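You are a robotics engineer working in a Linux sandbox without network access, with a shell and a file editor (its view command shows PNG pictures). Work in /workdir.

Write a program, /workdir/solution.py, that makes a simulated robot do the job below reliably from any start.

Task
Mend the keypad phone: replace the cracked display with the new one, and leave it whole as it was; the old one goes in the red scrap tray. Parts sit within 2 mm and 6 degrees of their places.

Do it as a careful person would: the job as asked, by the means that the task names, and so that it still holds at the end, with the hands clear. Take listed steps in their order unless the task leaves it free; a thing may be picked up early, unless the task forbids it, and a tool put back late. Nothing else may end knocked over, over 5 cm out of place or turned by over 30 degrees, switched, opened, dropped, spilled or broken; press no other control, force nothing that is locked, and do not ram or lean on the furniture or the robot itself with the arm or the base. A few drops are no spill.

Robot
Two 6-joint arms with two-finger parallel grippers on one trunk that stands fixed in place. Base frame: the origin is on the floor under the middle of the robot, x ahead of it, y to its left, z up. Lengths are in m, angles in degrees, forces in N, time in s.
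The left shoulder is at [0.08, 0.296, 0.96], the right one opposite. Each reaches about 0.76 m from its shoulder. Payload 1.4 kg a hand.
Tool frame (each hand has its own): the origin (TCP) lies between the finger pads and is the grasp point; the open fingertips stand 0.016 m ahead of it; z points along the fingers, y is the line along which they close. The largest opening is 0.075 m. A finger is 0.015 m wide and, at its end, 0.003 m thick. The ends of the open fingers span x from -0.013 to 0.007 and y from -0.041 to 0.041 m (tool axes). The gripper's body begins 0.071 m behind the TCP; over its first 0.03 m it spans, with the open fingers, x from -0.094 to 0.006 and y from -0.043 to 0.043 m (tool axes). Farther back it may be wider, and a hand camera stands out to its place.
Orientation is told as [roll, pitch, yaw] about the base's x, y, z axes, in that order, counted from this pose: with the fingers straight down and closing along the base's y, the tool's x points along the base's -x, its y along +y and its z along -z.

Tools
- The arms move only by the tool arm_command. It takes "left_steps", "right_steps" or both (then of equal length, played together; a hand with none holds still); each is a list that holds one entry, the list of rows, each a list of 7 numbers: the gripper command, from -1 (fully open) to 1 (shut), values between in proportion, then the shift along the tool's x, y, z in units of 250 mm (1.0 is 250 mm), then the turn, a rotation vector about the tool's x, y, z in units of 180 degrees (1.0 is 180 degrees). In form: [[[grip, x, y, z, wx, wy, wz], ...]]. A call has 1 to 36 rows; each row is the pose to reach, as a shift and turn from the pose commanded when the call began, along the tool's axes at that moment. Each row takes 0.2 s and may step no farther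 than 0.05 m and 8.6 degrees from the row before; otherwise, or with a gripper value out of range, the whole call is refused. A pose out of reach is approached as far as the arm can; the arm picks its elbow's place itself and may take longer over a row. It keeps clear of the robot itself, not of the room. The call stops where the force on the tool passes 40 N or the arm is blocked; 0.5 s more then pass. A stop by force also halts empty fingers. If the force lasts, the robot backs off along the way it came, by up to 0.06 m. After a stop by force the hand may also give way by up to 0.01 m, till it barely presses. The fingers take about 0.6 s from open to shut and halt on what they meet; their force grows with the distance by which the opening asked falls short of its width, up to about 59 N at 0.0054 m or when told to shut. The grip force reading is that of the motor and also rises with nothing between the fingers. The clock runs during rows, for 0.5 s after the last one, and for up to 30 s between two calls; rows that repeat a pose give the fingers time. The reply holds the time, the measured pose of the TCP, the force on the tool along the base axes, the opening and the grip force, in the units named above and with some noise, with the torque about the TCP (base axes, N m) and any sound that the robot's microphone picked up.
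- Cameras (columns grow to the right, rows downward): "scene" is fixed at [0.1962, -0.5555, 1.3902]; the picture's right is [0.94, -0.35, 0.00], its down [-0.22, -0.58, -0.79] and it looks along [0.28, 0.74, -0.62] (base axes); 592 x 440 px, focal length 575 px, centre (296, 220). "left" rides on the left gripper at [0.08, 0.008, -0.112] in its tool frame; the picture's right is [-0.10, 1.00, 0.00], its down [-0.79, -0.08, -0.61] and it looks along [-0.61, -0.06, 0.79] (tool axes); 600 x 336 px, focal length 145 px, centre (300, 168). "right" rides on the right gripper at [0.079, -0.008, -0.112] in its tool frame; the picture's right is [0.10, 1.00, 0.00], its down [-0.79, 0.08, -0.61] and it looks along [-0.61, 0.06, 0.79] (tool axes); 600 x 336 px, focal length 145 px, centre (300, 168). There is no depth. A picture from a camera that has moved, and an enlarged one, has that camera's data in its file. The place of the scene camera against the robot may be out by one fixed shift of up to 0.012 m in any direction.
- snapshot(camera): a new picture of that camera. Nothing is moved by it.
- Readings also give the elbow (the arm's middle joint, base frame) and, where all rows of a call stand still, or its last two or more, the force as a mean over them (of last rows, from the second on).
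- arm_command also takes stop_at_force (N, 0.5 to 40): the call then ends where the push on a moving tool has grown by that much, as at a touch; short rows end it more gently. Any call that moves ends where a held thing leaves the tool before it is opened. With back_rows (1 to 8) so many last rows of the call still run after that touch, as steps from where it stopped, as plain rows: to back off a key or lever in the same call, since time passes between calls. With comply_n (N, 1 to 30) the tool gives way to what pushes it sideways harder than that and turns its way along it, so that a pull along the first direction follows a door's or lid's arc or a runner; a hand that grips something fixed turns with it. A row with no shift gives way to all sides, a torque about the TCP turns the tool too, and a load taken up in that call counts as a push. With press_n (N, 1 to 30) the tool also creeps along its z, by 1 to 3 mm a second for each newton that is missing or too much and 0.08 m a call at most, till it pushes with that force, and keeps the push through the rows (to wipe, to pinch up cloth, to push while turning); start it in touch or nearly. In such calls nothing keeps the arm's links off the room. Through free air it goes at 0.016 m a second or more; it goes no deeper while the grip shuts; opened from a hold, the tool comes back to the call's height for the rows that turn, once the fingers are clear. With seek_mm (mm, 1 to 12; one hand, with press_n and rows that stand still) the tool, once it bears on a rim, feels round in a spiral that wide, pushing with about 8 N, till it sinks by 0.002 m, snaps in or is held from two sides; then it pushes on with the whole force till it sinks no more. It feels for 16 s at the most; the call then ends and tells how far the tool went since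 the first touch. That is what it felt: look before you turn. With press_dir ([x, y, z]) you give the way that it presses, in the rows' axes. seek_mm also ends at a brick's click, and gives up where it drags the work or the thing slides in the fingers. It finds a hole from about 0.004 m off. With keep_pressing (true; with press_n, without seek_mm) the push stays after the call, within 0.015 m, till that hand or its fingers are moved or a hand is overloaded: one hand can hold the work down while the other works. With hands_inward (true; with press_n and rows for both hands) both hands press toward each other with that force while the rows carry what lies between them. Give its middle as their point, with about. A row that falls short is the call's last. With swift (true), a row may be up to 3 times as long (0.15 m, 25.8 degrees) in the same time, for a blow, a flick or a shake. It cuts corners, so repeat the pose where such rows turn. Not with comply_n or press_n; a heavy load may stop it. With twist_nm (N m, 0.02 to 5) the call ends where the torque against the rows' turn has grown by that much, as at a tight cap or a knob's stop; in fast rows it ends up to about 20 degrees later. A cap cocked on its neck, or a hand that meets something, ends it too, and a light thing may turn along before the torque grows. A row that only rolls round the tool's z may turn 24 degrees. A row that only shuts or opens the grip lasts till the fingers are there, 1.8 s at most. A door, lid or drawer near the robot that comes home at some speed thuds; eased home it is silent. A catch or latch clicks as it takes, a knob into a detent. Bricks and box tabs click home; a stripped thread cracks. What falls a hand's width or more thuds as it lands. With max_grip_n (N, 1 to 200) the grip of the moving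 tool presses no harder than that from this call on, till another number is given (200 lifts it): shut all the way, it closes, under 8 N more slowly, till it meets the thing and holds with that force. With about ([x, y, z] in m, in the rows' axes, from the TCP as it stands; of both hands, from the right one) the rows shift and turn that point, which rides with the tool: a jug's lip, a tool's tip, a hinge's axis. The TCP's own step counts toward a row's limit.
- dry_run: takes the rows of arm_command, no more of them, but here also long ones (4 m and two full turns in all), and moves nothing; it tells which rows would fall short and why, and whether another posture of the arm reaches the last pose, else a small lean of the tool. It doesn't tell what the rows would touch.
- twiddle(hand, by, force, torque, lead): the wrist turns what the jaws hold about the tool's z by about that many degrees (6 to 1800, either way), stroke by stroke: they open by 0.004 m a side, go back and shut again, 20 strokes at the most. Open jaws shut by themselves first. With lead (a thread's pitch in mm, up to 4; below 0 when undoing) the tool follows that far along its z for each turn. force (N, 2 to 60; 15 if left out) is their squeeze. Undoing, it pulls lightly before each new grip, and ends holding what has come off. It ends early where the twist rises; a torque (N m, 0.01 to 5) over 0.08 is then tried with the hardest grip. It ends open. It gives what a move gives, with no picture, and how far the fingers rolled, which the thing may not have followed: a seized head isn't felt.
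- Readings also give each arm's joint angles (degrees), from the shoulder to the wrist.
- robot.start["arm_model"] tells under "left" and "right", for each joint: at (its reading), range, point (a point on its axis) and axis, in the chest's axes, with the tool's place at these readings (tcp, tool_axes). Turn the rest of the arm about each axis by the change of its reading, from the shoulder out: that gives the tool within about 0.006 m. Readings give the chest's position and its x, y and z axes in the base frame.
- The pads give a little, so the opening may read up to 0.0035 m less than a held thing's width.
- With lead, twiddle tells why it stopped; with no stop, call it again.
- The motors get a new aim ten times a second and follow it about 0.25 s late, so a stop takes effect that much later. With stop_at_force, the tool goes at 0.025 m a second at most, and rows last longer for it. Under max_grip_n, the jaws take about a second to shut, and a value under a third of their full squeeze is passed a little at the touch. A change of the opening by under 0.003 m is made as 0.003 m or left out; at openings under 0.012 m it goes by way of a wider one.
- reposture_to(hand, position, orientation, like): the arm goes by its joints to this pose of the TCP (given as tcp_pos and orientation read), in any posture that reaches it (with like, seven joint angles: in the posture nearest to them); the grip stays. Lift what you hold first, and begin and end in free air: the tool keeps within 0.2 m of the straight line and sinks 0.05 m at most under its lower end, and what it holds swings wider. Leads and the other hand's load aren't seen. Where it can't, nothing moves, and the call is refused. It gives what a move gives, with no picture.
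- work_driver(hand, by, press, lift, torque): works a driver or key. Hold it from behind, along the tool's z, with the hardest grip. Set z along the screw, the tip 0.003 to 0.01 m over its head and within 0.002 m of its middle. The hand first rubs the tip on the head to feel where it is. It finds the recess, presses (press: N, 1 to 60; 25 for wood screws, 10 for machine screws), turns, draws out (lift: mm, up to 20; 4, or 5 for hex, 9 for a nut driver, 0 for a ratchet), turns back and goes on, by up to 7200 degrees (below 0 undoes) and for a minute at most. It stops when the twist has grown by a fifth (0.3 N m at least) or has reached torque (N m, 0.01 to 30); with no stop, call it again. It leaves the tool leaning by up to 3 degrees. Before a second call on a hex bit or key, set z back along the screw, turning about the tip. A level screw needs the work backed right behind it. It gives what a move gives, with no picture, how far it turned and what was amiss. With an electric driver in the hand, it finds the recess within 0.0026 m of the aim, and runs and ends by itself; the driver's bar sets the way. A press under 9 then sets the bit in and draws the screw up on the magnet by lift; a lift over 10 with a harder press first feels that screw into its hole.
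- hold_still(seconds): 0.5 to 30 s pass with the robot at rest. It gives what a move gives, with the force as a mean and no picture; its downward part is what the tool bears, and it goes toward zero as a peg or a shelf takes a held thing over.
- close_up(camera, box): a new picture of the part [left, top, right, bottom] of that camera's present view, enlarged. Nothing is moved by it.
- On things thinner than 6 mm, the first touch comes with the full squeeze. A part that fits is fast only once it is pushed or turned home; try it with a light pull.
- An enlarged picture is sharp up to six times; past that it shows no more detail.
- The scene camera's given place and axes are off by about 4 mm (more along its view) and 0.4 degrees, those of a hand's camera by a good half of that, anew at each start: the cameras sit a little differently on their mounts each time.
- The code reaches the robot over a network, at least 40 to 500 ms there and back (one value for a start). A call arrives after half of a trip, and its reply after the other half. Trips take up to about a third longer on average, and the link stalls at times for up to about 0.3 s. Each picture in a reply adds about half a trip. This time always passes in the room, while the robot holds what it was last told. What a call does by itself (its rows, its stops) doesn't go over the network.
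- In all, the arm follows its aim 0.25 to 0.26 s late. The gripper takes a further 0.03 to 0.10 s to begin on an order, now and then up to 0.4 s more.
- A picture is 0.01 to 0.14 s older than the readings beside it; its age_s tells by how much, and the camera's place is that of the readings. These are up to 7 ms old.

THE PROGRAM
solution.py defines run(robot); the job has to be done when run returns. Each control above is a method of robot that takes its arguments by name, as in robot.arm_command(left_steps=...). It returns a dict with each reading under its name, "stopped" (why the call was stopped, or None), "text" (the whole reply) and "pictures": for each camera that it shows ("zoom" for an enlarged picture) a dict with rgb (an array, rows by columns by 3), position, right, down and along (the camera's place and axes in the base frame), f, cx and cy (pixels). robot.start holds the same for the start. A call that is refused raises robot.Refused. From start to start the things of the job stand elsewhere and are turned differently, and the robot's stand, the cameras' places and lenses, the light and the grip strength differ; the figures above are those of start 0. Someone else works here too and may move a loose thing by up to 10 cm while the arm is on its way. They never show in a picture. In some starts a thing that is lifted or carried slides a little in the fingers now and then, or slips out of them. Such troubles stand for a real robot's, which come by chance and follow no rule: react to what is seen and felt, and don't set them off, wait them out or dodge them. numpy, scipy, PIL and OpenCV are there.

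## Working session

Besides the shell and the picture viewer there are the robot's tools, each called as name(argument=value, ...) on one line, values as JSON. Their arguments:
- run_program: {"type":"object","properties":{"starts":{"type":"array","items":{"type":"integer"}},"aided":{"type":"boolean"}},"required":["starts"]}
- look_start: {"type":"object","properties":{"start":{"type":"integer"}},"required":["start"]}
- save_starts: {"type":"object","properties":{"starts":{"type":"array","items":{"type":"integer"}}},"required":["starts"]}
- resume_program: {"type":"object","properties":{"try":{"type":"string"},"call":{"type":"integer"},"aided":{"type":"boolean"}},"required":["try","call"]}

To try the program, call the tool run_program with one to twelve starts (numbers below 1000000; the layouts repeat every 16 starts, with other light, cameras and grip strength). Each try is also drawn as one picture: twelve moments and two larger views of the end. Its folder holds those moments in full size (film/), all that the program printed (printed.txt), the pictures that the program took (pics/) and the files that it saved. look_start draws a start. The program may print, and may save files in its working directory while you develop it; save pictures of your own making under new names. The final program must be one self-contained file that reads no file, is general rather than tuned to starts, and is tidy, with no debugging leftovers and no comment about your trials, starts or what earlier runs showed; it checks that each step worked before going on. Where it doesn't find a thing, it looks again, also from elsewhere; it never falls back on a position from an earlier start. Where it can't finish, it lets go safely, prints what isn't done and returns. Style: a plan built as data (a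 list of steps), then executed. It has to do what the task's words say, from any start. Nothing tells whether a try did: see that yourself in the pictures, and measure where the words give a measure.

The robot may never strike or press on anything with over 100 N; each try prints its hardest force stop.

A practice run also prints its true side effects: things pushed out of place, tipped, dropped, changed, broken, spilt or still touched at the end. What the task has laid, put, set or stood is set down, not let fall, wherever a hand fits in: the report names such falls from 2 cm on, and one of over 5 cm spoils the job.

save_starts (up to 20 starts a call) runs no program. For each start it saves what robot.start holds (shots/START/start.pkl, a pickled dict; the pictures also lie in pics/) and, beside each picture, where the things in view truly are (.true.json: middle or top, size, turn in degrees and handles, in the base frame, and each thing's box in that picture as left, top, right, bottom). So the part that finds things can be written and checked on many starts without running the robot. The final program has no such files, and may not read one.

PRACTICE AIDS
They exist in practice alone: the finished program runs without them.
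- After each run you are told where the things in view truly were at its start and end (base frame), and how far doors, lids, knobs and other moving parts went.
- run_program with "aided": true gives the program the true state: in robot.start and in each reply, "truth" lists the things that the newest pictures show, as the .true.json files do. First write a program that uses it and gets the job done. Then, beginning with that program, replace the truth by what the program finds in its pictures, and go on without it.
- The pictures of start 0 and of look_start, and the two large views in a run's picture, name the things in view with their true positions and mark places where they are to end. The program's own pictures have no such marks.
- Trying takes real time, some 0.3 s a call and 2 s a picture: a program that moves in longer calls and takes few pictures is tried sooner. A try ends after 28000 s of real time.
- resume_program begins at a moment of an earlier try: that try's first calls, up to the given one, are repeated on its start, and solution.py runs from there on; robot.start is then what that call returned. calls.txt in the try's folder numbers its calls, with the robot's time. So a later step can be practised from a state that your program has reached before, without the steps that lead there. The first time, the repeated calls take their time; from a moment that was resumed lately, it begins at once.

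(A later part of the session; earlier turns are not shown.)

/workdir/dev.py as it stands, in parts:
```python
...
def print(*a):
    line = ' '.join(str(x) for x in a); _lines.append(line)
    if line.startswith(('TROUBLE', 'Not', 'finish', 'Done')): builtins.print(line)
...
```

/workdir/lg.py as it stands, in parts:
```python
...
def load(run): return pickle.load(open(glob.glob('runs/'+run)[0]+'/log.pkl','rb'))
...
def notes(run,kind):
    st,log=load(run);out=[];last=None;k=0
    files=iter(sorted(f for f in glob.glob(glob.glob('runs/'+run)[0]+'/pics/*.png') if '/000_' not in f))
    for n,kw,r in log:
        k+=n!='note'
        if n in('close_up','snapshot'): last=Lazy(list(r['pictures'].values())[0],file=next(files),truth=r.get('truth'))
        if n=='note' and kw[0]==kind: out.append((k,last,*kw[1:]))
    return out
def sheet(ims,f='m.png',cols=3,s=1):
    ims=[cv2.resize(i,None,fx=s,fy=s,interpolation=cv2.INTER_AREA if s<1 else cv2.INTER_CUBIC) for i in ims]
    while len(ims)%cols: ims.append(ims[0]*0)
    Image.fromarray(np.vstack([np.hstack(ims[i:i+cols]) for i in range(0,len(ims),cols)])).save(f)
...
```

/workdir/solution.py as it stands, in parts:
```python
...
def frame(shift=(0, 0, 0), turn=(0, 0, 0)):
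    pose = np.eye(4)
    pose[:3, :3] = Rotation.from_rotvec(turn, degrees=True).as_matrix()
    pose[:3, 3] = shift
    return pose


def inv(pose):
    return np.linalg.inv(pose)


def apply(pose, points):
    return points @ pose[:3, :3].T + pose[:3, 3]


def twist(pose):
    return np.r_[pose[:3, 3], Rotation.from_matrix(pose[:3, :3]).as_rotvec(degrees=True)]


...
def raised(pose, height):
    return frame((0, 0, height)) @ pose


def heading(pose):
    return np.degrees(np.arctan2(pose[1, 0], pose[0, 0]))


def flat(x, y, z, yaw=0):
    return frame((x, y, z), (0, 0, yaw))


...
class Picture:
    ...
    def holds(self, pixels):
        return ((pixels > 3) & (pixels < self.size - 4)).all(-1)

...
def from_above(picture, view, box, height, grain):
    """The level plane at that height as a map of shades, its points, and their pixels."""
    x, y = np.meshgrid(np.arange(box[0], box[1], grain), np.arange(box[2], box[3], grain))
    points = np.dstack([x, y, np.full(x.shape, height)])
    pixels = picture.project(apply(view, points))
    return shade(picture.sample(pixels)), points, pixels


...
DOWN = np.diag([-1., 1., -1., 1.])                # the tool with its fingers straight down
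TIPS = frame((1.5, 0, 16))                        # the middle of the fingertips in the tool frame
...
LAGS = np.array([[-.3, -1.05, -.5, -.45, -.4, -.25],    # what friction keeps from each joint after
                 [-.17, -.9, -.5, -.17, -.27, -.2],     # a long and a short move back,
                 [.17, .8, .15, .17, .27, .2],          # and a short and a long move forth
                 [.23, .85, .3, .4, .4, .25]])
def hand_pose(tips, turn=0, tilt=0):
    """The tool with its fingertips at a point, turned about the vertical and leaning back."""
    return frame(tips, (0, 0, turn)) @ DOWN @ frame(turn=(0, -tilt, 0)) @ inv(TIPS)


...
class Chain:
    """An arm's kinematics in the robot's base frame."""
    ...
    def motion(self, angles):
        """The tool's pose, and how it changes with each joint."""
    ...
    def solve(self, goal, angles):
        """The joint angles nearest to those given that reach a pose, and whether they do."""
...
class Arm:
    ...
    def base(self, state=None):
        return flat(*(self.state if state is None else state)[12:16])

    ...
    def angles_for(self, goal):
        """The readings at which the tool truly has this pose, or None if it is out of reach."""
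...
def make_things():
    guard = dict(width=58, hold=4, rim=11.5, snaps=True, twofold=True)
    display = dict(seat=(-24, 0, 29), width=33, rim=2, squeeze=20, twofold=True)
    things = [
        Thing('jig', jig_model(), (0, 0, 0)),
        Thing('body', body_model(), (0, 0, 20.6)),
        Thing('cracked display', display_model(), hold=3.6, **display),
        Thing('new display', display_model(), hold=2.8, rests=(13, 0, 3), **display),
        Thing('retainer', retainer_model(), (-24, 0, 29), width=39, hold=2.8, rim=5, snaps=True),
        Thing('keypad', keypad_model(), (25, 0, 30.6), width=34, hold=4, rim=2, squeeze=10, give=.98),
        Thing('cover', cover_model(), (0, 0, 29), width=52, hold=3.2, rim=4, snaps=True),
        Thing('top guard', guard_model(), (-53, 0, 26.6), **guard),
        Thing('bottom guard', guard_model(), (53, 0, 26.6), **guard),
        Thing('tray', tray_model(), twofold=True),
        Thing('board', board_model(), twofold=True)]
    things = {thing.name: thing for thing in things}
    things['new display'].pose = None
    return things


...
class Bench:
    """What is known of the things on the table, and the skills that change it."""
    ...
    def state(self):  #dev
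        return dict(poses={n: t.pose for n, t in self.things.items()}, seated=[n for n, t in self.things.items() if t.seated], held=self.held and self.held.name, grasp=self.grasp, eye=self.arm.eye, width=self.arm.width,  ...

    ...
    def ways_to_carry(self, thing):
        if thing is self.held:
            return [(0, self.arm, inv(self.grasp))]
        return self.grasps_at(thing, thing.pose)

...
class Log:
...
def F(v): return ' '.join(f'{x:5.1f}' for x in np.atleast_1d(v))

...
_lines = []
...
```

View /workdir/m.png

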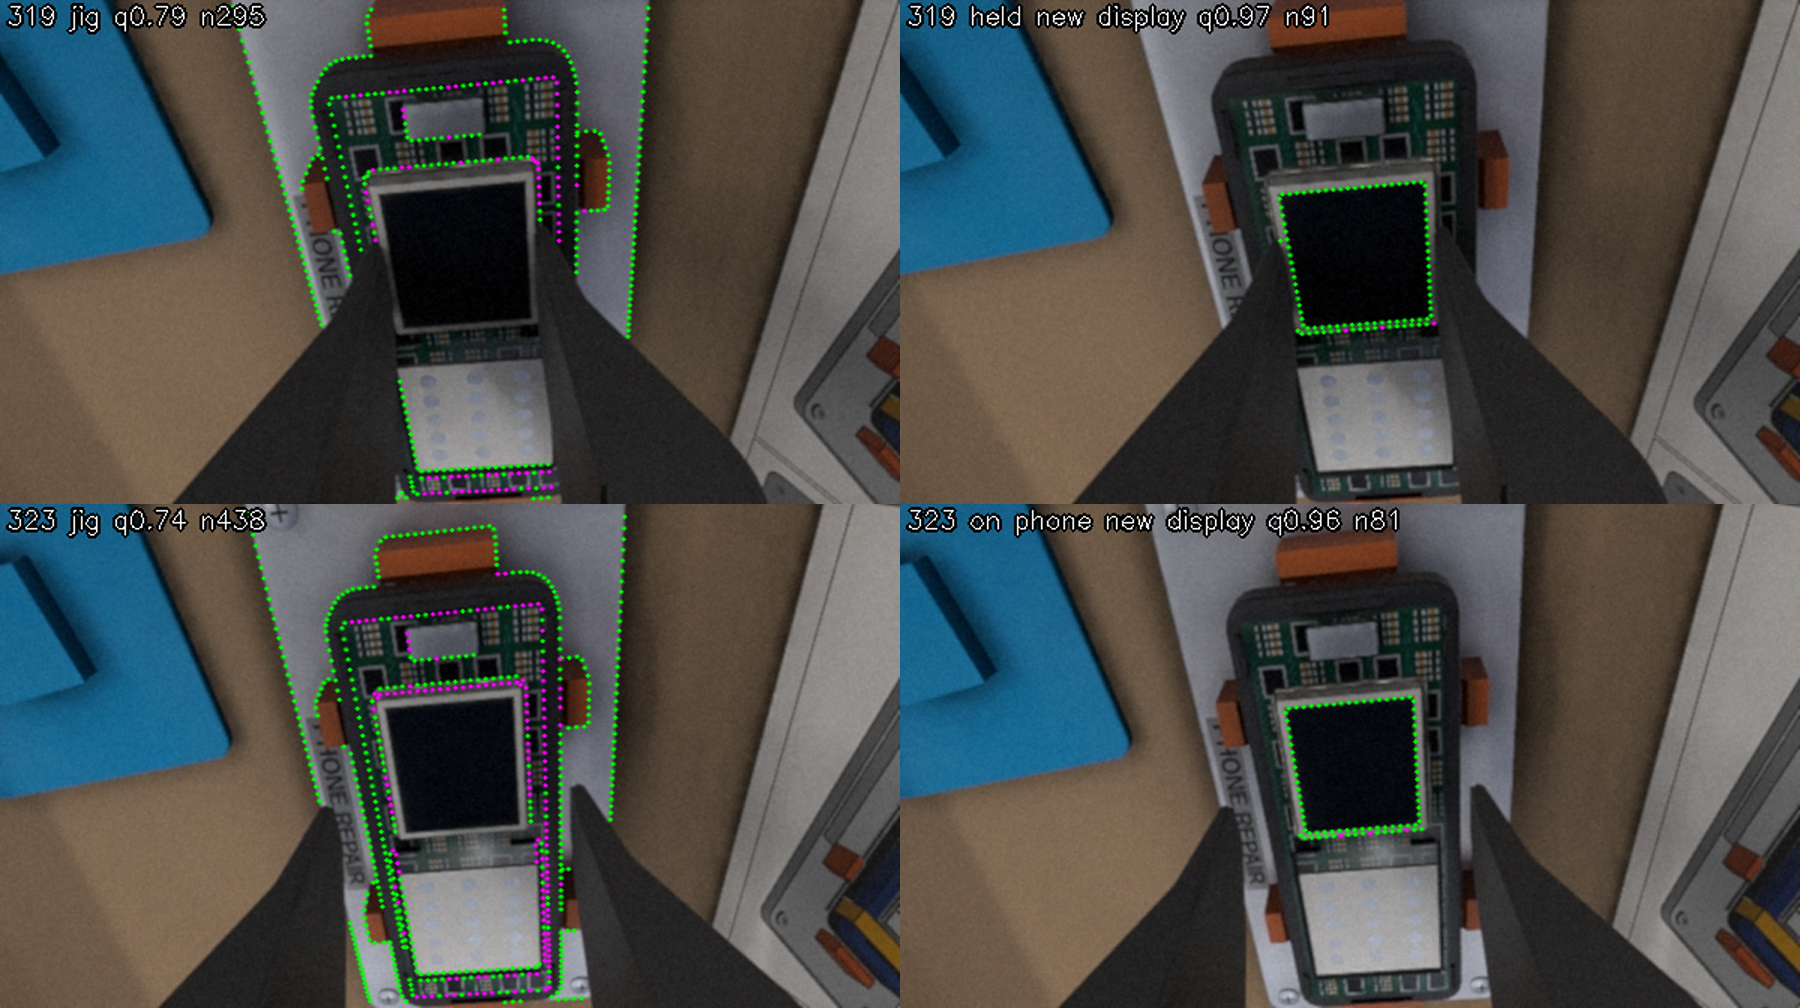

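```bash
cd /workdir; grep -B14 -A22 "TROUBLE 232" runs/029_start48/dev.txt | cut -c1-110; echo; grep -A40 -m1 "^put_on retainer" runs/029_start52/dev.txt | grep -v "try\| at " | cut -c1-110; python3 - <<'E'
from lg import *
ims=[]
for n in notes('029_start60','map')[:3]: ims+=[n[1]['rgb'],cv2.resize(np.dstack([n[2][::-1]*255,n[3][::-1]*255,n[3][::-1]*255]).astype(np.uint8),(600,336),interpolation=0)]
sheet(ims,'m.png',2,1)
E
```

```text
   pull  -1.5 16 
   held  -0.2  -0.2   0.1  -0.1   0.4   0.1 0.9
   held  -0.1   0.0   0.3  -0.1   0.3  -0.1 1.0
   down 0   1.2  -0.2   0.5  -0.3   0.1  -0.0  -0.8  -0.3   4.5
  carry cracked display right   0.0   0.0   0.0   4.8
  eye  82.4  -6.4 -115.5 -30.6 -27.7  81.2 0.99
     try  -0.1   3.0   2.8   0.5  -0.0  -0.3
     try   3.1  -2.8  -2.2  -0.4  -0.6  -0.1
     try   0.1  -0.3  -0.6  -0.3  -0.4  -0.0
     at   -0.2   0.1  -0.1  -0.3  -0.3   0.1 1.0
   grip  32.0   0.1  -0.3  -0.1  -0.4  -0.5   0.0
   pull  -1.9 16 
   held   0.0   0.0  -0.3   0.2   0.4  -0.1 0.98
    stopped: stopped in row 8 (right hand): the held thing left the tool; the commanded pose is now the measur
TROUBLE 232 the cracked display slipped out of the fingers
scrap cracked display 232 437.0 74
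     sighting 0.84 [187. -43.] 20
     sighting 0.54 [257. 131.] 0
  found cracked display 187.5 -43.0   0.0   0.0   0.0  26.2 1.0
  carry cracked display right   0.0   0.0   0.0   7.0
     try   1.2   0.1   1.5  -0.0  -0.1   0.1
     try   1.0  -1.4  -1.1  -0.4  -0.2   0.1
     try  -0.3   0.7  -1.1  -0.3  -0.1   0.2
     try   0.0   0.0   1.0  -0.0   0.0   0.2
     try  -1.7   1.4   2.6   0.3   0.2   0.2
     try   2.2  -4.3  -0.8  -0.9  -0.5   0.1
     try  -0.5   0.9  -1.4  -0.2  -0.1   0.1
   grip  32.0  -0.8   1.5  -0.8  -0.0   0.0   0.1
   pull  -1.7 16 
   held  -0.3   0.0   0.3   0.0   0.4  -0.1 1.0
   held  -0.1   0.0   0.1   0.0   0.0  -0.0 0.98
   down 0  -0.1  -0.8   1.0  -0.2   0.0  -0.1   2.4   0.5   6.1
put_on new display 280 518.4 81
  carry new display left   0.0   0.0 180.0   3.0
     try  -4.9   4.9  -0.2   0.8   0.7   0.1
     try  -2.7   2.8   0.9   0.7   0.6   0.1
     at   -1.8   2.8   1.1   0.7   0.6   0.0 1.0

put_on retainer 355 558.0 81
  carry retainer left  -7.9   0.0 179.8   5.2
   grip  38.7   0.8   0.6   0.6  -0.1  -0.2   0.0
   pull  -2.4 11 
   held   0.3   0.0   0.1   0.0   0.1   0.1 0.88
    press 20 3  -0.2   0.5   2.6 
   offered   0.7   1.8   5.5   0.3  -0.8   0.0 0.88 0.94
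    press 20 3   1.2  -0.7   3.6 
   offered   2.4   5.5   6.0   1.0  -0.7   0.0 0.86 0.81
    press 20 3   2.1  -1.2   4.2 
   offered   2.8   4.8   6.2   1.0  -1.0  -0.0 0.87 0.79
    press 20 3  -0.4   0.2   3.2 
   offered   2.0   4.9   6.0   0.9  -0.3   0.3 0.84 0.79
    press 20 3  -0.6   0.3   3.7 
   offered   0.5   0.1   4.1  -0.4  -0.2   0.0 0.86 0.95
    press 8 3   1.5   0.0  11.3 
    held wide 0.56
   offered   4.2   5.9   5.8   4.0   0.7  -0.6 0.8 0.84
```

View /workdir/m.png

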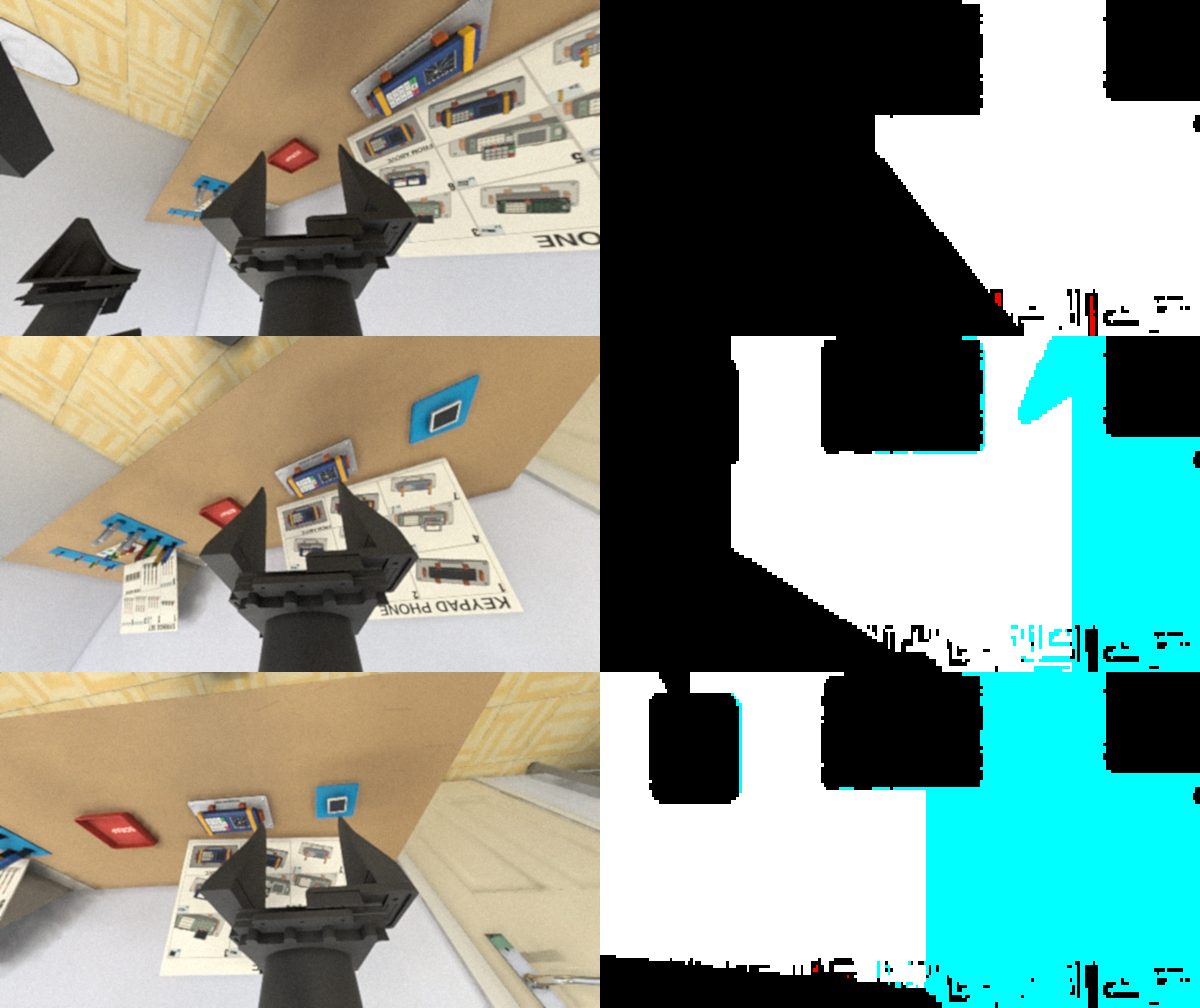

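```bash
cd /workdir; cat > t12.py <<'E'
from lg import *
import glob,pickle
D=[]
for ri,run in enumerate(sorted(glob.glob('runs/029*'))):
    N=notes(run[5:],'send');st,log=load(run[5:]);calls=[x for x in log if x[0]!='note']
    last={}
    for i,n in enumerate(N):
        k,_,side,before,aimed,after,aim2,rows,opt,w,f=n
        D.append(dict(run=run[-2:],k=k,side=side,before=before,aimed=aimed,after=after,aim2=aim2,rows=rows,opt=opt,w=w,f=f,stopped=calls[k-1][2]['stopped'],prev=calls[k-2][0]))
pickle.dump(D,open('sends.pkl','wb'))
for run in sorted({d['run'] for d in D}):
  for side in('left','right'):
    S=[d for d in D if d['run']==run and d['side']==side and not d['opt'] and not d['stopped'] and d['rows']>=3 and d['f'][2]<2.5]
    if len(S)<30: continue
    ch=np.array([d['after']-d['before'] for d in S]);lag=np.array([d['aim2']-d['after'] for d in S]);o=[]
    for j in range(6):
        for sg in(-1,1):
            m=(sg*ch[:,j]>.15)&(sg*ch[:,j]<4)
            o.append('%5.2f/%2.0f'%(np.median(lag[m,j]),148*np.median(np.abs(lag[m,j]-np.median(lag[m,j])))) if m.sum()>4 else ' '*8)
        o.append('|')
    print(run,side[0],*o)
E
python3 t12.py
```

```text
48 l -0.18/13  0.18/15 | -1.21/21  0.78/19 | -0.42/34  0.31/35 | -0.55/33  0.66/38 | -0.53/33  0.32/15 | -0.12/10  0.21/16 |
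48 r           0.23/ 9 | -1.14/26  0.90/25 | -0.46/31  0.09/25 | -0.52/33  0.43/42 | -0.32/33          |                   |
52 l -0.18/15  0.19/10 | -1.21/21  0.85/18 | -0.49/36  0.34/37 | -0.62/38  0.43/31 | -0.35/20  0.37/17 | -0.15/10  0.16/12 |
52 r           0.25/ 9 | -1.09/46  0.89/29 | -0.40/85  0.31/38 | -0.46/39  0.39/46 |                   |                   |
53 l -0.18/ 9  0.18/11 | -1.27/17  0.82/15 | -0.45/36  0.27/35 | -0.56/39  0.52/37 | -0.38/12  0.37/14 | -0.23/24  0.14/ 8 |
53 r -0.16/17  0.14/ 9 | -1.16/24  0.77/21 | -0.55/36  0.47/34 | -0.71/43  0.44/36 | -0.48/12  0.39/11 |                   |
61 l -0.20/10  0.14/11 | -1.23/18  0.89/17 | -0.63/28  0.29/31 | -0.52/38  0.49/28 | -0.36/22  0.26/10 | -0.14/11  0.15/12 |
61 r -0.11/ 9  0.24/17 | -1.14/20  0.94/21 | -0.47/32  0.34/26 | -0.48/33  0.50/36 | -0.25/12  0.26/23 |           0.27/21 |
65 l -0.13/11  0.10/10 | -1.05/15  0.74/15 | -0.50/21  0.50/28 | -0.50/37  0.47/20 | -0.29/17  0.32/10 | -0.25/16  0.13/20 |
67 l -0.15/10  0.15/10 | -1.15/18  0.85/17 | -0.47/26  0.30/26 | -0.59/29  0.64/27 | -0.36/13  0.30/13 | -0.22/18  0.14/11 |
67 r           0.12/10 | -1.15/27  0.72/ 8 | -0.41/10  0.49/21 | -0.69/51  0.45/61 | -0.37/58          |                   |
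75 l -0.12/ 7  0.13/17 | -1.25/17  0.91/15 | -0.57/31  0.23/29 | -0.53/34  0.61/26 | -0.35/23  0.36/14 | -0.14/10  0.24/19 |
75 r           0.18/ 1 | -1.24/18  0.91/15 | -0.67/30  0.13/35 | -0.57/12  0.81/13 | -0.22/ 8  0.30/ 8 |                   |
```

```bash
cd /workdir; cat > t13.py <<'E'
from solution import *
from builtins import print
import pickle
D=pickle.load(open('sends.pkl','rb'))
st=pickle.load(open('shots/0/start.pkl','rb'));C={s:Chain(st,s) for s in('left','right')}
def cart(d,dq):
    pose,eff=C[d['side']].motion(d['after']);v=eff@dq;v[:3]+=np.cross(np.radians(v[3:]),pose[:3,:3]@TIPS[:3,3])
    r=pose[:2,3]-C[d['side']].points[0,:2];r/=np.linalg.norm(r)
    return np.array([v[:2]@r,v[0]*-r[1]+v[1]*r[0],v[2],v[3]*-r[1]+v[4]*r[0]])
def model(ch): return np.array([np.interp(p,(-1,-.06,.06,1),l) for p,l in zip(ch,LAGS.T)])
rows=[]
for i,d in enumerate(D):
    if d['opt'] or d['stopped'] or d['rows']<3 or d['f'][2]>2.5 or np.abs(d['aim2']-d['aimed']).max()<.05: continue
    ch=d['after']-d['before'];lag=d['aim2']-d['after']
    p=D[i-1]
    kind=('up' if cart(d,ch)[2]>0 else 'down')+('-big' if np.abs(ch).max()>4 else '')
    pk='relax' if p['rows']==1 else 'repo' if d['prev'].startswith('repo') else ('up' if cart(p,p['after']-p['before'])[2]>0 else 'down')
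    rows.append((kind,pk,cart(d,model(ch)-lag),lag,ch,d['aimed']-d['before'],d))
if __name__=='__main__':
  for k in sorted({r[:2] for r in rows}):
    R=np.array([r[2] for r in rows if r[:2]==k]);L=np.array([r[3] for r in rows if r[:2]==k])
    if len(R)>15: print(k,len(R),'err',F(R.mean(0)),'sd',F(R.std(0)),'| lag',L.mean(0)[1:4],L.std(0)[1:4])
  L=np.array([r[3] for r in rows if r[:2]==('down','down')]);print(np.corrcoef(L.T))
E
python3 t13.py
```

```text
('down', 'down') 136 err   0.1   0.1   0.7   0.1 sd   1.1   1.7   1.1   0.2 | lag [ 0.76  0.41 -0.69] [0.38 0.35 0.31]
('down', 'up') 564 err  -0.1  -0.1   0.6   0.0 sd   1.4   1.6   1.8   0.3 | lag [ 0.8   0.28 -0.58] [0.34 0.38 0.33]
('down-big', 'down') 117 err   0.0  -0.0   0.2   0.0 sd   1.4   1.3   1.4   0.3 | lag [ 0.6   0.16 -0.45] [0.61 0.59 0.53]
('down-big', 'up') 130 err   0.5   0.1   0.5  -0.1 sd   1.4   1.8   1.3   0.3 | lag [ 0.09  0.2  -0.39] [0.94 0.62 0.56]
('up', 'down') 207 err   0.3   0.2  -1.8  -0.0 sd   1.6   1.1   1.6   0.4 | lag [-1.16 -0.47  0.66] [0.24 0.41 0.35]
('up', 'relax') 308 err   0.0   0.2  -2.3   0.1 sd   2.1   1.3   2.2   0.4 | lag [-1.24 -0.24  0.44] [0.26 0.48 0.31]
('up', 'repo') 35 err  -0.3   0.1  -2.0   0.1 sd   0.9   1.5   1.3   0.2 | lag [-1.01 -0.6   0.56] [0.65 0.27 0.26]
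('up', 'up') 122 err  -0.0   0.0  -2.3   0.1 sd   1.3   1.3   2.9   0.4 | lag [-1.17 -0.42  0.49] [0.36 0.51 0.48]
('up-big', 'down') 66 err   0.4   0.3  -0.4  -0.1 sd   1.1   1.3   1.8   0.3 | lag [-0.25 -0.33  0.48] [0.98 0.52 0.38]
('up-big', 'up') 130 err   0.7   0.1   0.1  -0.2 sd   1.3   1.3   1.3   0.3 | lag [-0.44 -0.28  0.48] [0.87 0.64 0.46]
[[ 1.   -0.2  -0.16  0.25  0.18  0.4 ]
 [-0.2   1.   -0.45  0.25  0.15 -0.23]
 [-0.16 -0.45  1.   -0.68 -0.19  0.05]
 [ 0.25  0.25 -0.68  1.   -0.04  0.  ]
 [ 0.18  0.15 -0.19 -0.04  1.    0.16]
 [ 0.4  -0.23  0.05  0.    0.16  1.  ]]
```

```bash
cd /workdir; ls old old/*/ | head -70; grep -n -i -B3 -A22 "blip\|def nudge\|def fine" old/*.py | cut -c1-170 | head -110
```

```text
old:
an1.py
an2.py
an3.py
an4.py
an5.py
an6.py
arm.py
b2.py
b3.py
b4.py
ba.py
base.py
e1.py
e2.py
e3.py
e4.py
e5.py
e6.py
fing.pkl
job.py
kin.py
mod.py
mod2.py
models.py
ortho.py
reach.py
reach2.py
search.py
src_ctx4
t1.py
t2.py
t3.py
t4.py
t5.py
views.pkl
vis.py
vis_old.py
vt.py

old/src_ctx4/:
a_vision.py
b_models.py
c_arm.py
d_job.py
```

```bash
cd /workdir; sed -n '/def send/,$p' old/arm.py | cut -c1-190 | head -90; for f in old/e4.py old/e5.py old/e6.py; do echo "== $f"; cut -c1-200 $f | head -40; done
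```

```text
    def send(s,poses,openings=None,**options):
        openings=[s.opening]*len(poses) if openings is None else openings
        for k in range(0,len(poses),36):
            rows=[]
            for T,w in zip(poses[k:k+36],openings[k:k+36]):
                d=twist(inv(s.cmd)@T);rows.append([float(v) for v in(1-2*w/OPEN,*(d[:3]/250),*(d[3:]/180))])
            s.take(s.robot.arm_command(**{s.side+'_steps':[rows]},**options))
            s.cmd=T;s.opening=w
            if s.reply['stopped']:
                s.cmd=read_pose(s.reply,s.side);break
        s.qc=s.chain.solve(s.cmd,s.q)[0]
        return s.reply['stopped']
    def step(s,goal,speed=4.,rest=0,**options):
        """one short move, with each joint's friction taken up"""
        q0=s.q.copy();e=s.joints_for(goal)[0]-q0
        way=np.where(np.abs(e)>.06,np.sign(e),0);side=(way>0).astype(int);j=np.arange(6)
        lag=np.where(way!=0,s.edge[side,j],s.qc-q0);e=e*np.abs(way)
        n=int(np.ceil(max(np.linalg.norm(gap(s.tool(),goal)[:3])/speed,np.abs(e).max()/5,2)))
        path=[q0+lag+e*k/n for k in range(n+1)];path[0]=(path[0]+s.qc)/2
        stopped=s.send([s.chain.forward(q) for q in path+[path[-1]]*rest],**options)
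        s.edge[side,j]+=.6*np.abs(way)*(s.qc-s.q-s.edge[side,j])
        return stopped
    def travel(s,goal,speed=35.,opening=None):
        q=s.joints_for(goal)[0];way=np.sign(q-s.q);side=(way>0).astype(int)
        end=s.chain.forward(q+np.where(np.abs(q-s.q)>1,s.edge[side,np.arange(6)],s.edge.mean(0)))
        d=gap(s.cmd,end);n=int(np.ceil(1.3*max(np.linalg.norm(d[:3])/speed,np.linalg.norm(d[3:])/8,1)))
        t=np.arange(1,n+1)/n;t=t-.04*np.sin(2*np.pi*t);poses=[]
        for k in t:
            T=frame(turn=d[3:]*k)@s.cmd;T[:3,3]=s.cmd[:3,3]+d[:3]*k;poses.append(T)
        if opening is not None: s.opening=opening
        return s.send(poses)
    def grip(s,opening,rows=4,**options):
        return s.send([s.cmd]*rows,[opening]*rows,**options)
def hand_pose(tip,turn=0,tilt=0):
    """tool pose with the middle of the fingertips at tip"""
    return frame(tip,(0,0,turn))@DOWN@frame(turn=(0,-tilt,0))@frame(-TIP)
== old/e4.py
def repost(a,q):
    T=a.chain.forward(q);like=np.zeros(7);like[JOINTS]=q
    r=a.robot.reposture_to(hand=a.side,position=[float(v) for v in T[:3,3]/1000],orientation=[float(v) for v in Rot.from_matrix((T@DOWN)[:3,:3]).as_euler('xyz',degrees=True)],like=[float(v) for v in l
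    a.take(r);a.cmd=T;a.qc=q.copy()
def run(robot):
    robot=Log(robot);L,R=setup(robot)
    R.travel(R.base()@frame((250,-350,960))@DOWN)
    L.travel(hand_pose((-20,-30,150),0,0))
    L.travel(hand_pose((0,0,90),0,0));F=L.chain.forward
    q0=L.q.copy();out=[];c=q0.copy();sg=np.array([1,-1,1,-1,1,-1])
    for mode in 'ABC':
      for f in np.r_[np.ones(25),-np.ones(35),np.ones(10)]:
        c+=f*.1*L.DEAD*sg
        if mode=='A': t=L.reply['clock'];repost(L,c);dt=L.reply['clock']-t
        if mode=='B': L.send([F(c+[0,0,0,0,0,2]),F(c),F(c)])
        if mode=='C': L.send([F(c+[0,0,0,0,0,.7]),F(c+[0,0,0,0,0,-.7]),F(c),F(c)])
        out.append(np.r_[L.qc-q0,L.q-q0,np.array(L.reply['left_joint angles'])[JOINTS]-q0])
      if mode=='A': print(dt,L.reply['text'])
    np.save('ramp.npy',out)
    robot.save()
== old/e5.py
def tipgap(a,G): return gap(a.tool()@frame(TIP),G@frame(TIP))
def tipjac(a):
    T,J=a.chain.forward(a.q+a.x[:6],True);B=a.base()[:3,:3];r=T[:3,:3]@TIP
    return np.vstack([B@(J[:3]+np.cross(J[3:].T,r).T*np.pi/180),B@J[3:]])
def run(robot):
    robot=Log(robot);L,R=setup(robot);W=whole(build(P0))
    D=np.array([.17,.85,.3,.1,.15,.15]);L.edge=np.array([-D,D])
    R.travel(R.base()@frame((250,-350,960))@DOWN)
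    L.travel(hand_pose((-20,-60,150),0,10))
    L.travel(hand_pose((0,0,90),0,10));F=L.chain.forward
    rng=np.random.default_rng(1);q0=L.q.copy()+[0,0,-.2,0,0,0];out=[]
    z=lambda T,a:T@frame(turn=(0,0,a))
    modes=dict(none=lambda c:[F(c)]*3,tcp=lambda c:[z(F(c),.8),z(F(c),-.8),F(c),F(c)],j6=lambda c:[F(c+[0,0,0,0,0,.8]),F(c-[0,0,0,0,0,.8]),F(c),F(c)],
       j6x3=lambda c:[F(c+[0,0,0,0,0,.7]),F(c-[0,0,0,0,0,.7])]*3+[F(c),F(c)],j6big=lambda c:[F(c+[0,0,0,0,0,1.5]),F(c-[0,0,0,0,0,1.5]),F(c),F(c)],
       j6slow=lambda c:[F(c+[0,0,0,0,0,1.5]),F(c-[0,0,0,0,0,1.5])]+[F(c)]*10)
    for name,f in modes.items():
        D=[];Q=[]
        for k in range(30):
            d=np.r_[0,0,0,rng.uniform(-.5,.5,3)];L.send(f(q0+d));D.append(d);Q.append(L.q-q0);out.append(np.r_[d,L.q-q0,L.q-q0])
        D=np.array(D);Q=np.array(Q);A=np.c_[D[1:,3:],Q[:-1,3:],np.ones(29)];c=np.linalg.lstsq(A,Q[1:],rcond=None)[0]
        print(name,'sd',np.std(A@c-Q[1:],0),'mean',c[-1]);print(c[:3])
    np.save('ramp.npy',out)
    robot.save()
== old/e6.py
def descend(B,a,G,p,tol=1.):
    a.travel(frame((0,0,20))@G,speed=10);B.look(a,p)
    for k in range(7):
        a.step(G,speed=2);relax(a);B.look(a,p)
        if np.abs(tipgap(a,G)[:3]).max()<tol: break
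def pull(B,a,p):
    C=a.cmd.copy();z=a.tool()[2,3]
    for h in range(8,90,6):
        a.send([frame((0,0,h))@C]*2)
        if a.tool()[2,3]-z>5 or a.reply['stopped']: break
def hover(B,a,p,h,n=4,tol=.8):
    for k in range(n):
        a.step(frame((0,0,h))@p.seat@inv(p.grasp),speed=2);e=B.look(a,p)
        if np.abs(e[:2]).max()<tol and abs(e[2]-h)<1.5: break
    return e,k
def run(robot):
    robot=Log(robot);L,R=setup(robot);B=Bench(robot,(L,R))
    R.travel(R.base()@frame((300,-330,900))@DOWN)
    L.travel(hand_pose((-20,-60,150),0,0));print(B.calibrate(L))
    L.travel(hand_pose((0,0,100),0,0));print(B.see_jig(L,L.look(apply(inv(L.camera()),corners(JIG))),wide=True))
    park=dict(guard1=(100,-100),guard2=(135,-100),cover=(0,-100),keypad=(-135,0),retainer=(-200,0),old=(-260,0))
    rng=np.random.default_rng(0)
    try:
      for name,p in B.parts.items():
        w=min(75,p.width+18);G=p.seat@hand_pose((0,0,p.hold));L.travel(frame((0,0,50))@G,opening=w);B.look(L,p)
        descend(B,L,G,p)
        L.grip(0,rows=6,max_grip_n=30);B.look(L,p);p.grasp=inv(L.tool())@p.seat;B.held=p
        print(name,'grip',F(L.width),F(tipgap(L,G)),'| seen',F(B.look(L,p)),F(B.look(L,p)),np.round(B.q,2))
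        pull(B,L,p)
        for trial in range(0 if name=='guard2' else 3):
            L.travel(frame((*rng.uniform(-20,20,2),45))@G);L.travel(frame((0,0,p.rim+14))@G,speed=10);B.look(L,p)
            e,k=hover(B,L,p,p.rim+2.5);g0=p.grasp.copy();print(' hover',k,F(e),np.round(B.q,2))
            down=[float(v) for v in L.cmd[:3,:3].T@[0,0,-1]]
            t0=L.reply['clock'];opt=dict(press_n=20 if p.snaps else 8,press_dir=down)
            if trial<2: opt['seek_mm']=3
            L.send([L.cmd]*(3 if trial<2 else 15),**opt)
            print('   ',L.reply['stopped'],heard(L),F(L.reply['clock']-t0),F(L.force))
            if trial==0: print(L.reply['text'][:900] if name=='guard1' else '')
            L.cmd=read_pose(L.reply,'left');L.qc=L.q.copy()
            print('  after',F(B.look(L,p)),'slip',F(twist(inv(g0)@p.grasp)),np.round(B.q,2))
```

```bash
cd /workdir; ls runs/029_start60; cp solution.py old/sol029.py; cat > rp.py <<'E'
"""replay(run, module, upto) -> Bench; feeds logged replies to the code, stops at call `upto` or at divergence"""
import pickle,glob,importlib,sys,os,numpy as np
from PIL import Image
class End(BaseException): pass
class Rep:
    class Refused(Exception): pass
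    def __init__(s,run,upto,strict=True):
        s.dir=glob.glob('/workdir/runs/'+run)[0];st,log=pickle.load(open(s.dir+'/log.pkl','rb'));s.start=st
        s.calls=[x for x in log if x[0]!='note'];s.i=0;s.upto=upto;s.strict=strict
        s.files=iter(sorted(f for f in glob.glob(s.dir+'/pics/*.png') if '/000_' not in f))
    def __getattr__(s,n):
        def f(**kw):
            if s.i>=min(s.upto,len(s.calls)): raise End()
            m,k,r=s.calls[s.i];s.i+=1
            if m!=n or (s.strict and n=='close_up' and np.abs(np.array(k['box'])-kw['box']).max()>2): print('diverged',s.i,m,n);raise End()
            if n in('close_up','snapshot'):
                r=dict(r);r['pictures']={a:dict(b,rgb=np.array(Image.open(next(s.files)).convert('RGB'))) for a,b in r['pictures'].items()}
            return r
        return f
def replay(run,M,upto=1e9,strict=True):
    box=[];init=M.Bench.__init__
    def grab(b,r): init(b,r);box.append(b)
    M.Bench.__init__=grab;M.Log.save=lambda s:None;M.Log.note=lambda s,*a:None
    try: M.run(Rep(run,upto,strict))
    except End: pass
    M.Bench.__init__=init
    return box[0]
E
python3 - <<'E'
from rp import *
import solution as M
from solution import *
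from builtins import print
b=replay('029_start60',M,28)
print('\n'.join(M._lines[-6:]));t=b.things['bottom guard']
print(b.arm.state[:6],[(round(c),F(twist(x@DOWN)[3:])) for c,a,x in b.ways_to_carry(t)])
for tilt in(0,10,20,30):
  for turn in(0,180): print(tilt,turn,b.arm.angles_for(t.seat@flat(0,0,0,turn)@hand_pose((0,0,4),0,tilt)))
E
```

```text
calls.txt
dev.txt
film
film.png
log.pkl
pics
printed.txt
solution.py
TROUBLE 28 there is no room to put the bottom guard down
  found tray 300.6  22.1   0.0   0.0   0.0   0.4 0.98
make_room 19 32.3 24
  spot cracked display left 160.0 -60.0 90  27.0
  spot cover left   0.0 -90.0 0   3.6
TROUBLE 28 there is no room to put the bottom guard down
make_room 28 54.6 54
[ 0.07 -0.05  0.57 -3.06  0.78  1.56] []
0 0 None
0 180 None
10 0 None
10 180 None
20 0 None
20 180 None
30 0 [ 18.33  68.02  44.52  59.74  60.77 -70.75]
30 180 None
```

```bash
cd /workdir; cat > t14.py <<'E'
from rp import *
import solution as M
from solution import *
from builtins import print
b=replay('029_start60',M,28);a=b.arm;print(a.chain.limits.T)
def raw(goal):
    goal=inv(a.base())@goal;out=goal[:2,3]-a.chain.points[0,:2];sense=np.sign(a.chain.axes[0,2]);swing=sense*np.degrees(np.arctan2(out[1],out[0]))
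    roll=(swing-sense*heading(goal@DOWN)+180)%360-180
    q,ok=a.chain.solve(goal,[swing,50,75,50,90,roll]);return F(q-a.state[:6])+(' ok' if ok else ' no')
for name in('bottom guard','keypad','cover'):
  t=b.things[name];print(name)
  for tilt in(-15,0,10,20,30):
    print(tilt,*[raw(raised(t.seat,h)@flat(0,0,0,turn)@hand_pose((0,0,4),0,tilt)) for turn,h in((0,0),(0,35),(180,0))],sep=' | ')
for e in(60,50,42,36,30,25,20,15,10,5,0):
    q=np.array([0,60,e,60,90,0.]);p=a.chain.motion(q);T=np.eye(4)
    w=apply(frame(a.chain.points[2])@frame(turn=a.chain.axes[2]*(e-a.chain.at[2]))@frame(-a.chain.points[2]),a.chain.points[3]);print(e,round(np.linalg.norm((w-a.chain.points[1])-a.chain.axes[2]*((w-a.chain.points[1])@a.chain.axes[2])),1),end='; ')
E
python3 t14.py; grep -n "36\b\|42\b" old/arm.py old/reach*.py | cut -c1-200 | head
```

```text
TROUBLE 28 there is no room to put the bottom guard down
[[-148.  -88.    2.  -88.    2. -118.]
 [ 173.  118.  175.   88.  178.  118.]]
bottom guard
-15 |  31.6  85.2  14.4  90.4 102.0 -59.3 no |  31.6  81.7  14.4  93.8 102.0 -59.3 no |  14.0  68.1  47.8  62.9  74.7 103.0 ok
0 |  27.6  83.0  14.4  84.9  89.2 -63.9 no |  27.6  79.4  14.4  88.5  89.2 -64.0 no |  18.8  76.4  27.0  79.1  89.2 107.3 ok
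10 |  24.6  84.0  10.9  83.5  80.1 -66.6 no |  24.6  78.5  14.4  85.4  80.1 -66.6 no |  22.1  84.0  10.8  91.5  98.5 110.9 no
20 |  21.4  75.6  27.7  71.6  70.7 -68.8 ok |  21.5  74.7  21.7  78.4  70.7 -68.8 no |  25.2  82.6  14.4  94.1 107.2 115.1 no
30 |  18.2  68.0  44.5  59.8  60.9 -70.7 ok |  18.2  66.3  39.8  66.2  60.9 -70.7 ok |  28.2  83.7  14.4  99.2 115.4 120.0 no
keypad
-15 |  29.2  84.7  14.4  90.5 102.3 -61.6 no |  29.2  81.1  14.4  94.0 102.3 -61.7 no |  11.0  66.0  51.1  62.5  74.5  99.8 ok
0 |  25.0  82.4  14.4  85.6  89.2 -66.5 no |  25.0  78.8  14.4  89.2  89.2 -66.5 no |  15.9  70.7  37.5  74.3  89.2 104.4 ok
10 |  21.9  89.5  -1.6  90.8  80.0 -69.3 no |  21.9  76.3  17.6  84.9  80.0 -69.3 no |  19.3  78.5  20.9  86.5  98.7 108.0 no
20 |  18.6  70.1  37.8  68.0  70.3 -71.8 ok |  18.6  69.8  30.5  75.6  70.3 -71.8 ok |  22.5  82.0  14.4  94.0 107.6 112.3 no
30 |  15.3  65.3  48.7  59.8  60.4 -74.0 ok |  15.3  63.5  44.3  66.1  60.4 -74.0 ok |  25.6  83.1  14.4  98.7 116.0 117.3 no
cover
-15 |  26.9  84.7  14.4  90.1 102.6 -63.9 no |  26.9  81.1  14.4  93.6 102.6 -63.9 no |   8.2  65.0  53.4  62.0  74.4  97.0 ok
0 |  22.6  69.9  40.2  72.3  89.2 -68.9 no |  22.6  79.8  12.3  90.5  89.2 -68.9 no |  13.2  67.8  43.6  71.1  89.2 101.7 ok
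10 |  19.4  74.3  29.6  75.3  79.8 -71.8 ok |  19.4  77.5  15.1  86.5  79.8 -71.8 no |  16.7  74.2  29.7  81.5  98.8 105.4 ok
20 |  16.0  67.2  43.8  65.7  70.0 -74.5 ok |  16.0  66.0  38.3  72.5  70.0 -74.5 ok |  20.1  80.9  16.8  92.0 108.0 109.7 no
30 |  12.6  64.0  51.7  59.7  60.0 -77.1 ok |  12.6  61.9  47.7  65.8  60.0 -77.1 ok |  23.2  83.1  14.4  97.7 116.6 114.8 no
60 474.8; 50 490.7; 42 500.7; 36 506.6; 30 511.1; 25 513.8; 20 515.5; 15 516.2; 10 516.0; 5 514.7; 0 512.5; old/arm.py:88:        for k in range(0,len(poses),36):
old/arm.py:90:            for T,w in zip(poses[k:k+36],openings[k:k+36]):
```

```bash
cd /workdir; python3 - <<'E'
from solution import *
from lg import *
from builtins import print
ims=[]
for run in sorted(glob.glob('runs/029*')):
    bare=False
    for x,n in zip((170,0,-170),notes(run[5:],'map')):
        picture=Picture(n[1]);image, points, pixels = from_above(picture, n[4], (-350, 350, -240, 60), 0, 3)
        image=cv2.GaussianBlur(image,(0,0),.8)
        near = picture.holds(pixels) & (np.abs(points[..., :2] - [x, -70]).max(2) < 200)
        off = np.abs(image - np.median(image[near], axis=0))
        rough = cv2.morphologyEx(image, cv2.MORPH_GRADIENT, np.ones((3, 3)))
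        plain = (near & (off[..., 0] < .7) & (np.hypot(off[..., 1], off[..., 2]) < .14)& (rough < [.07, .035, .035]).all(2))
        _, labels, sizes, _ = cv2.connectedComponentsWithStats(plain.astype(np.uint8), connectivity=4)
        bare = bare | (plain & (sizes[labels, cv2.CC_STAT_AREA] > 800))
    bare=cv2.dilate(bare.astype(np.uint8),np.ones((3,3)))
    im=np.dstack([bare[::-1]*255]*3).astype(np.uint8);im[88,::3]=(255,0,0);im[0]=128;ims.append(im)
sheet(ims,'m.png',4,1.5)
E
```

```text
(no output)
```

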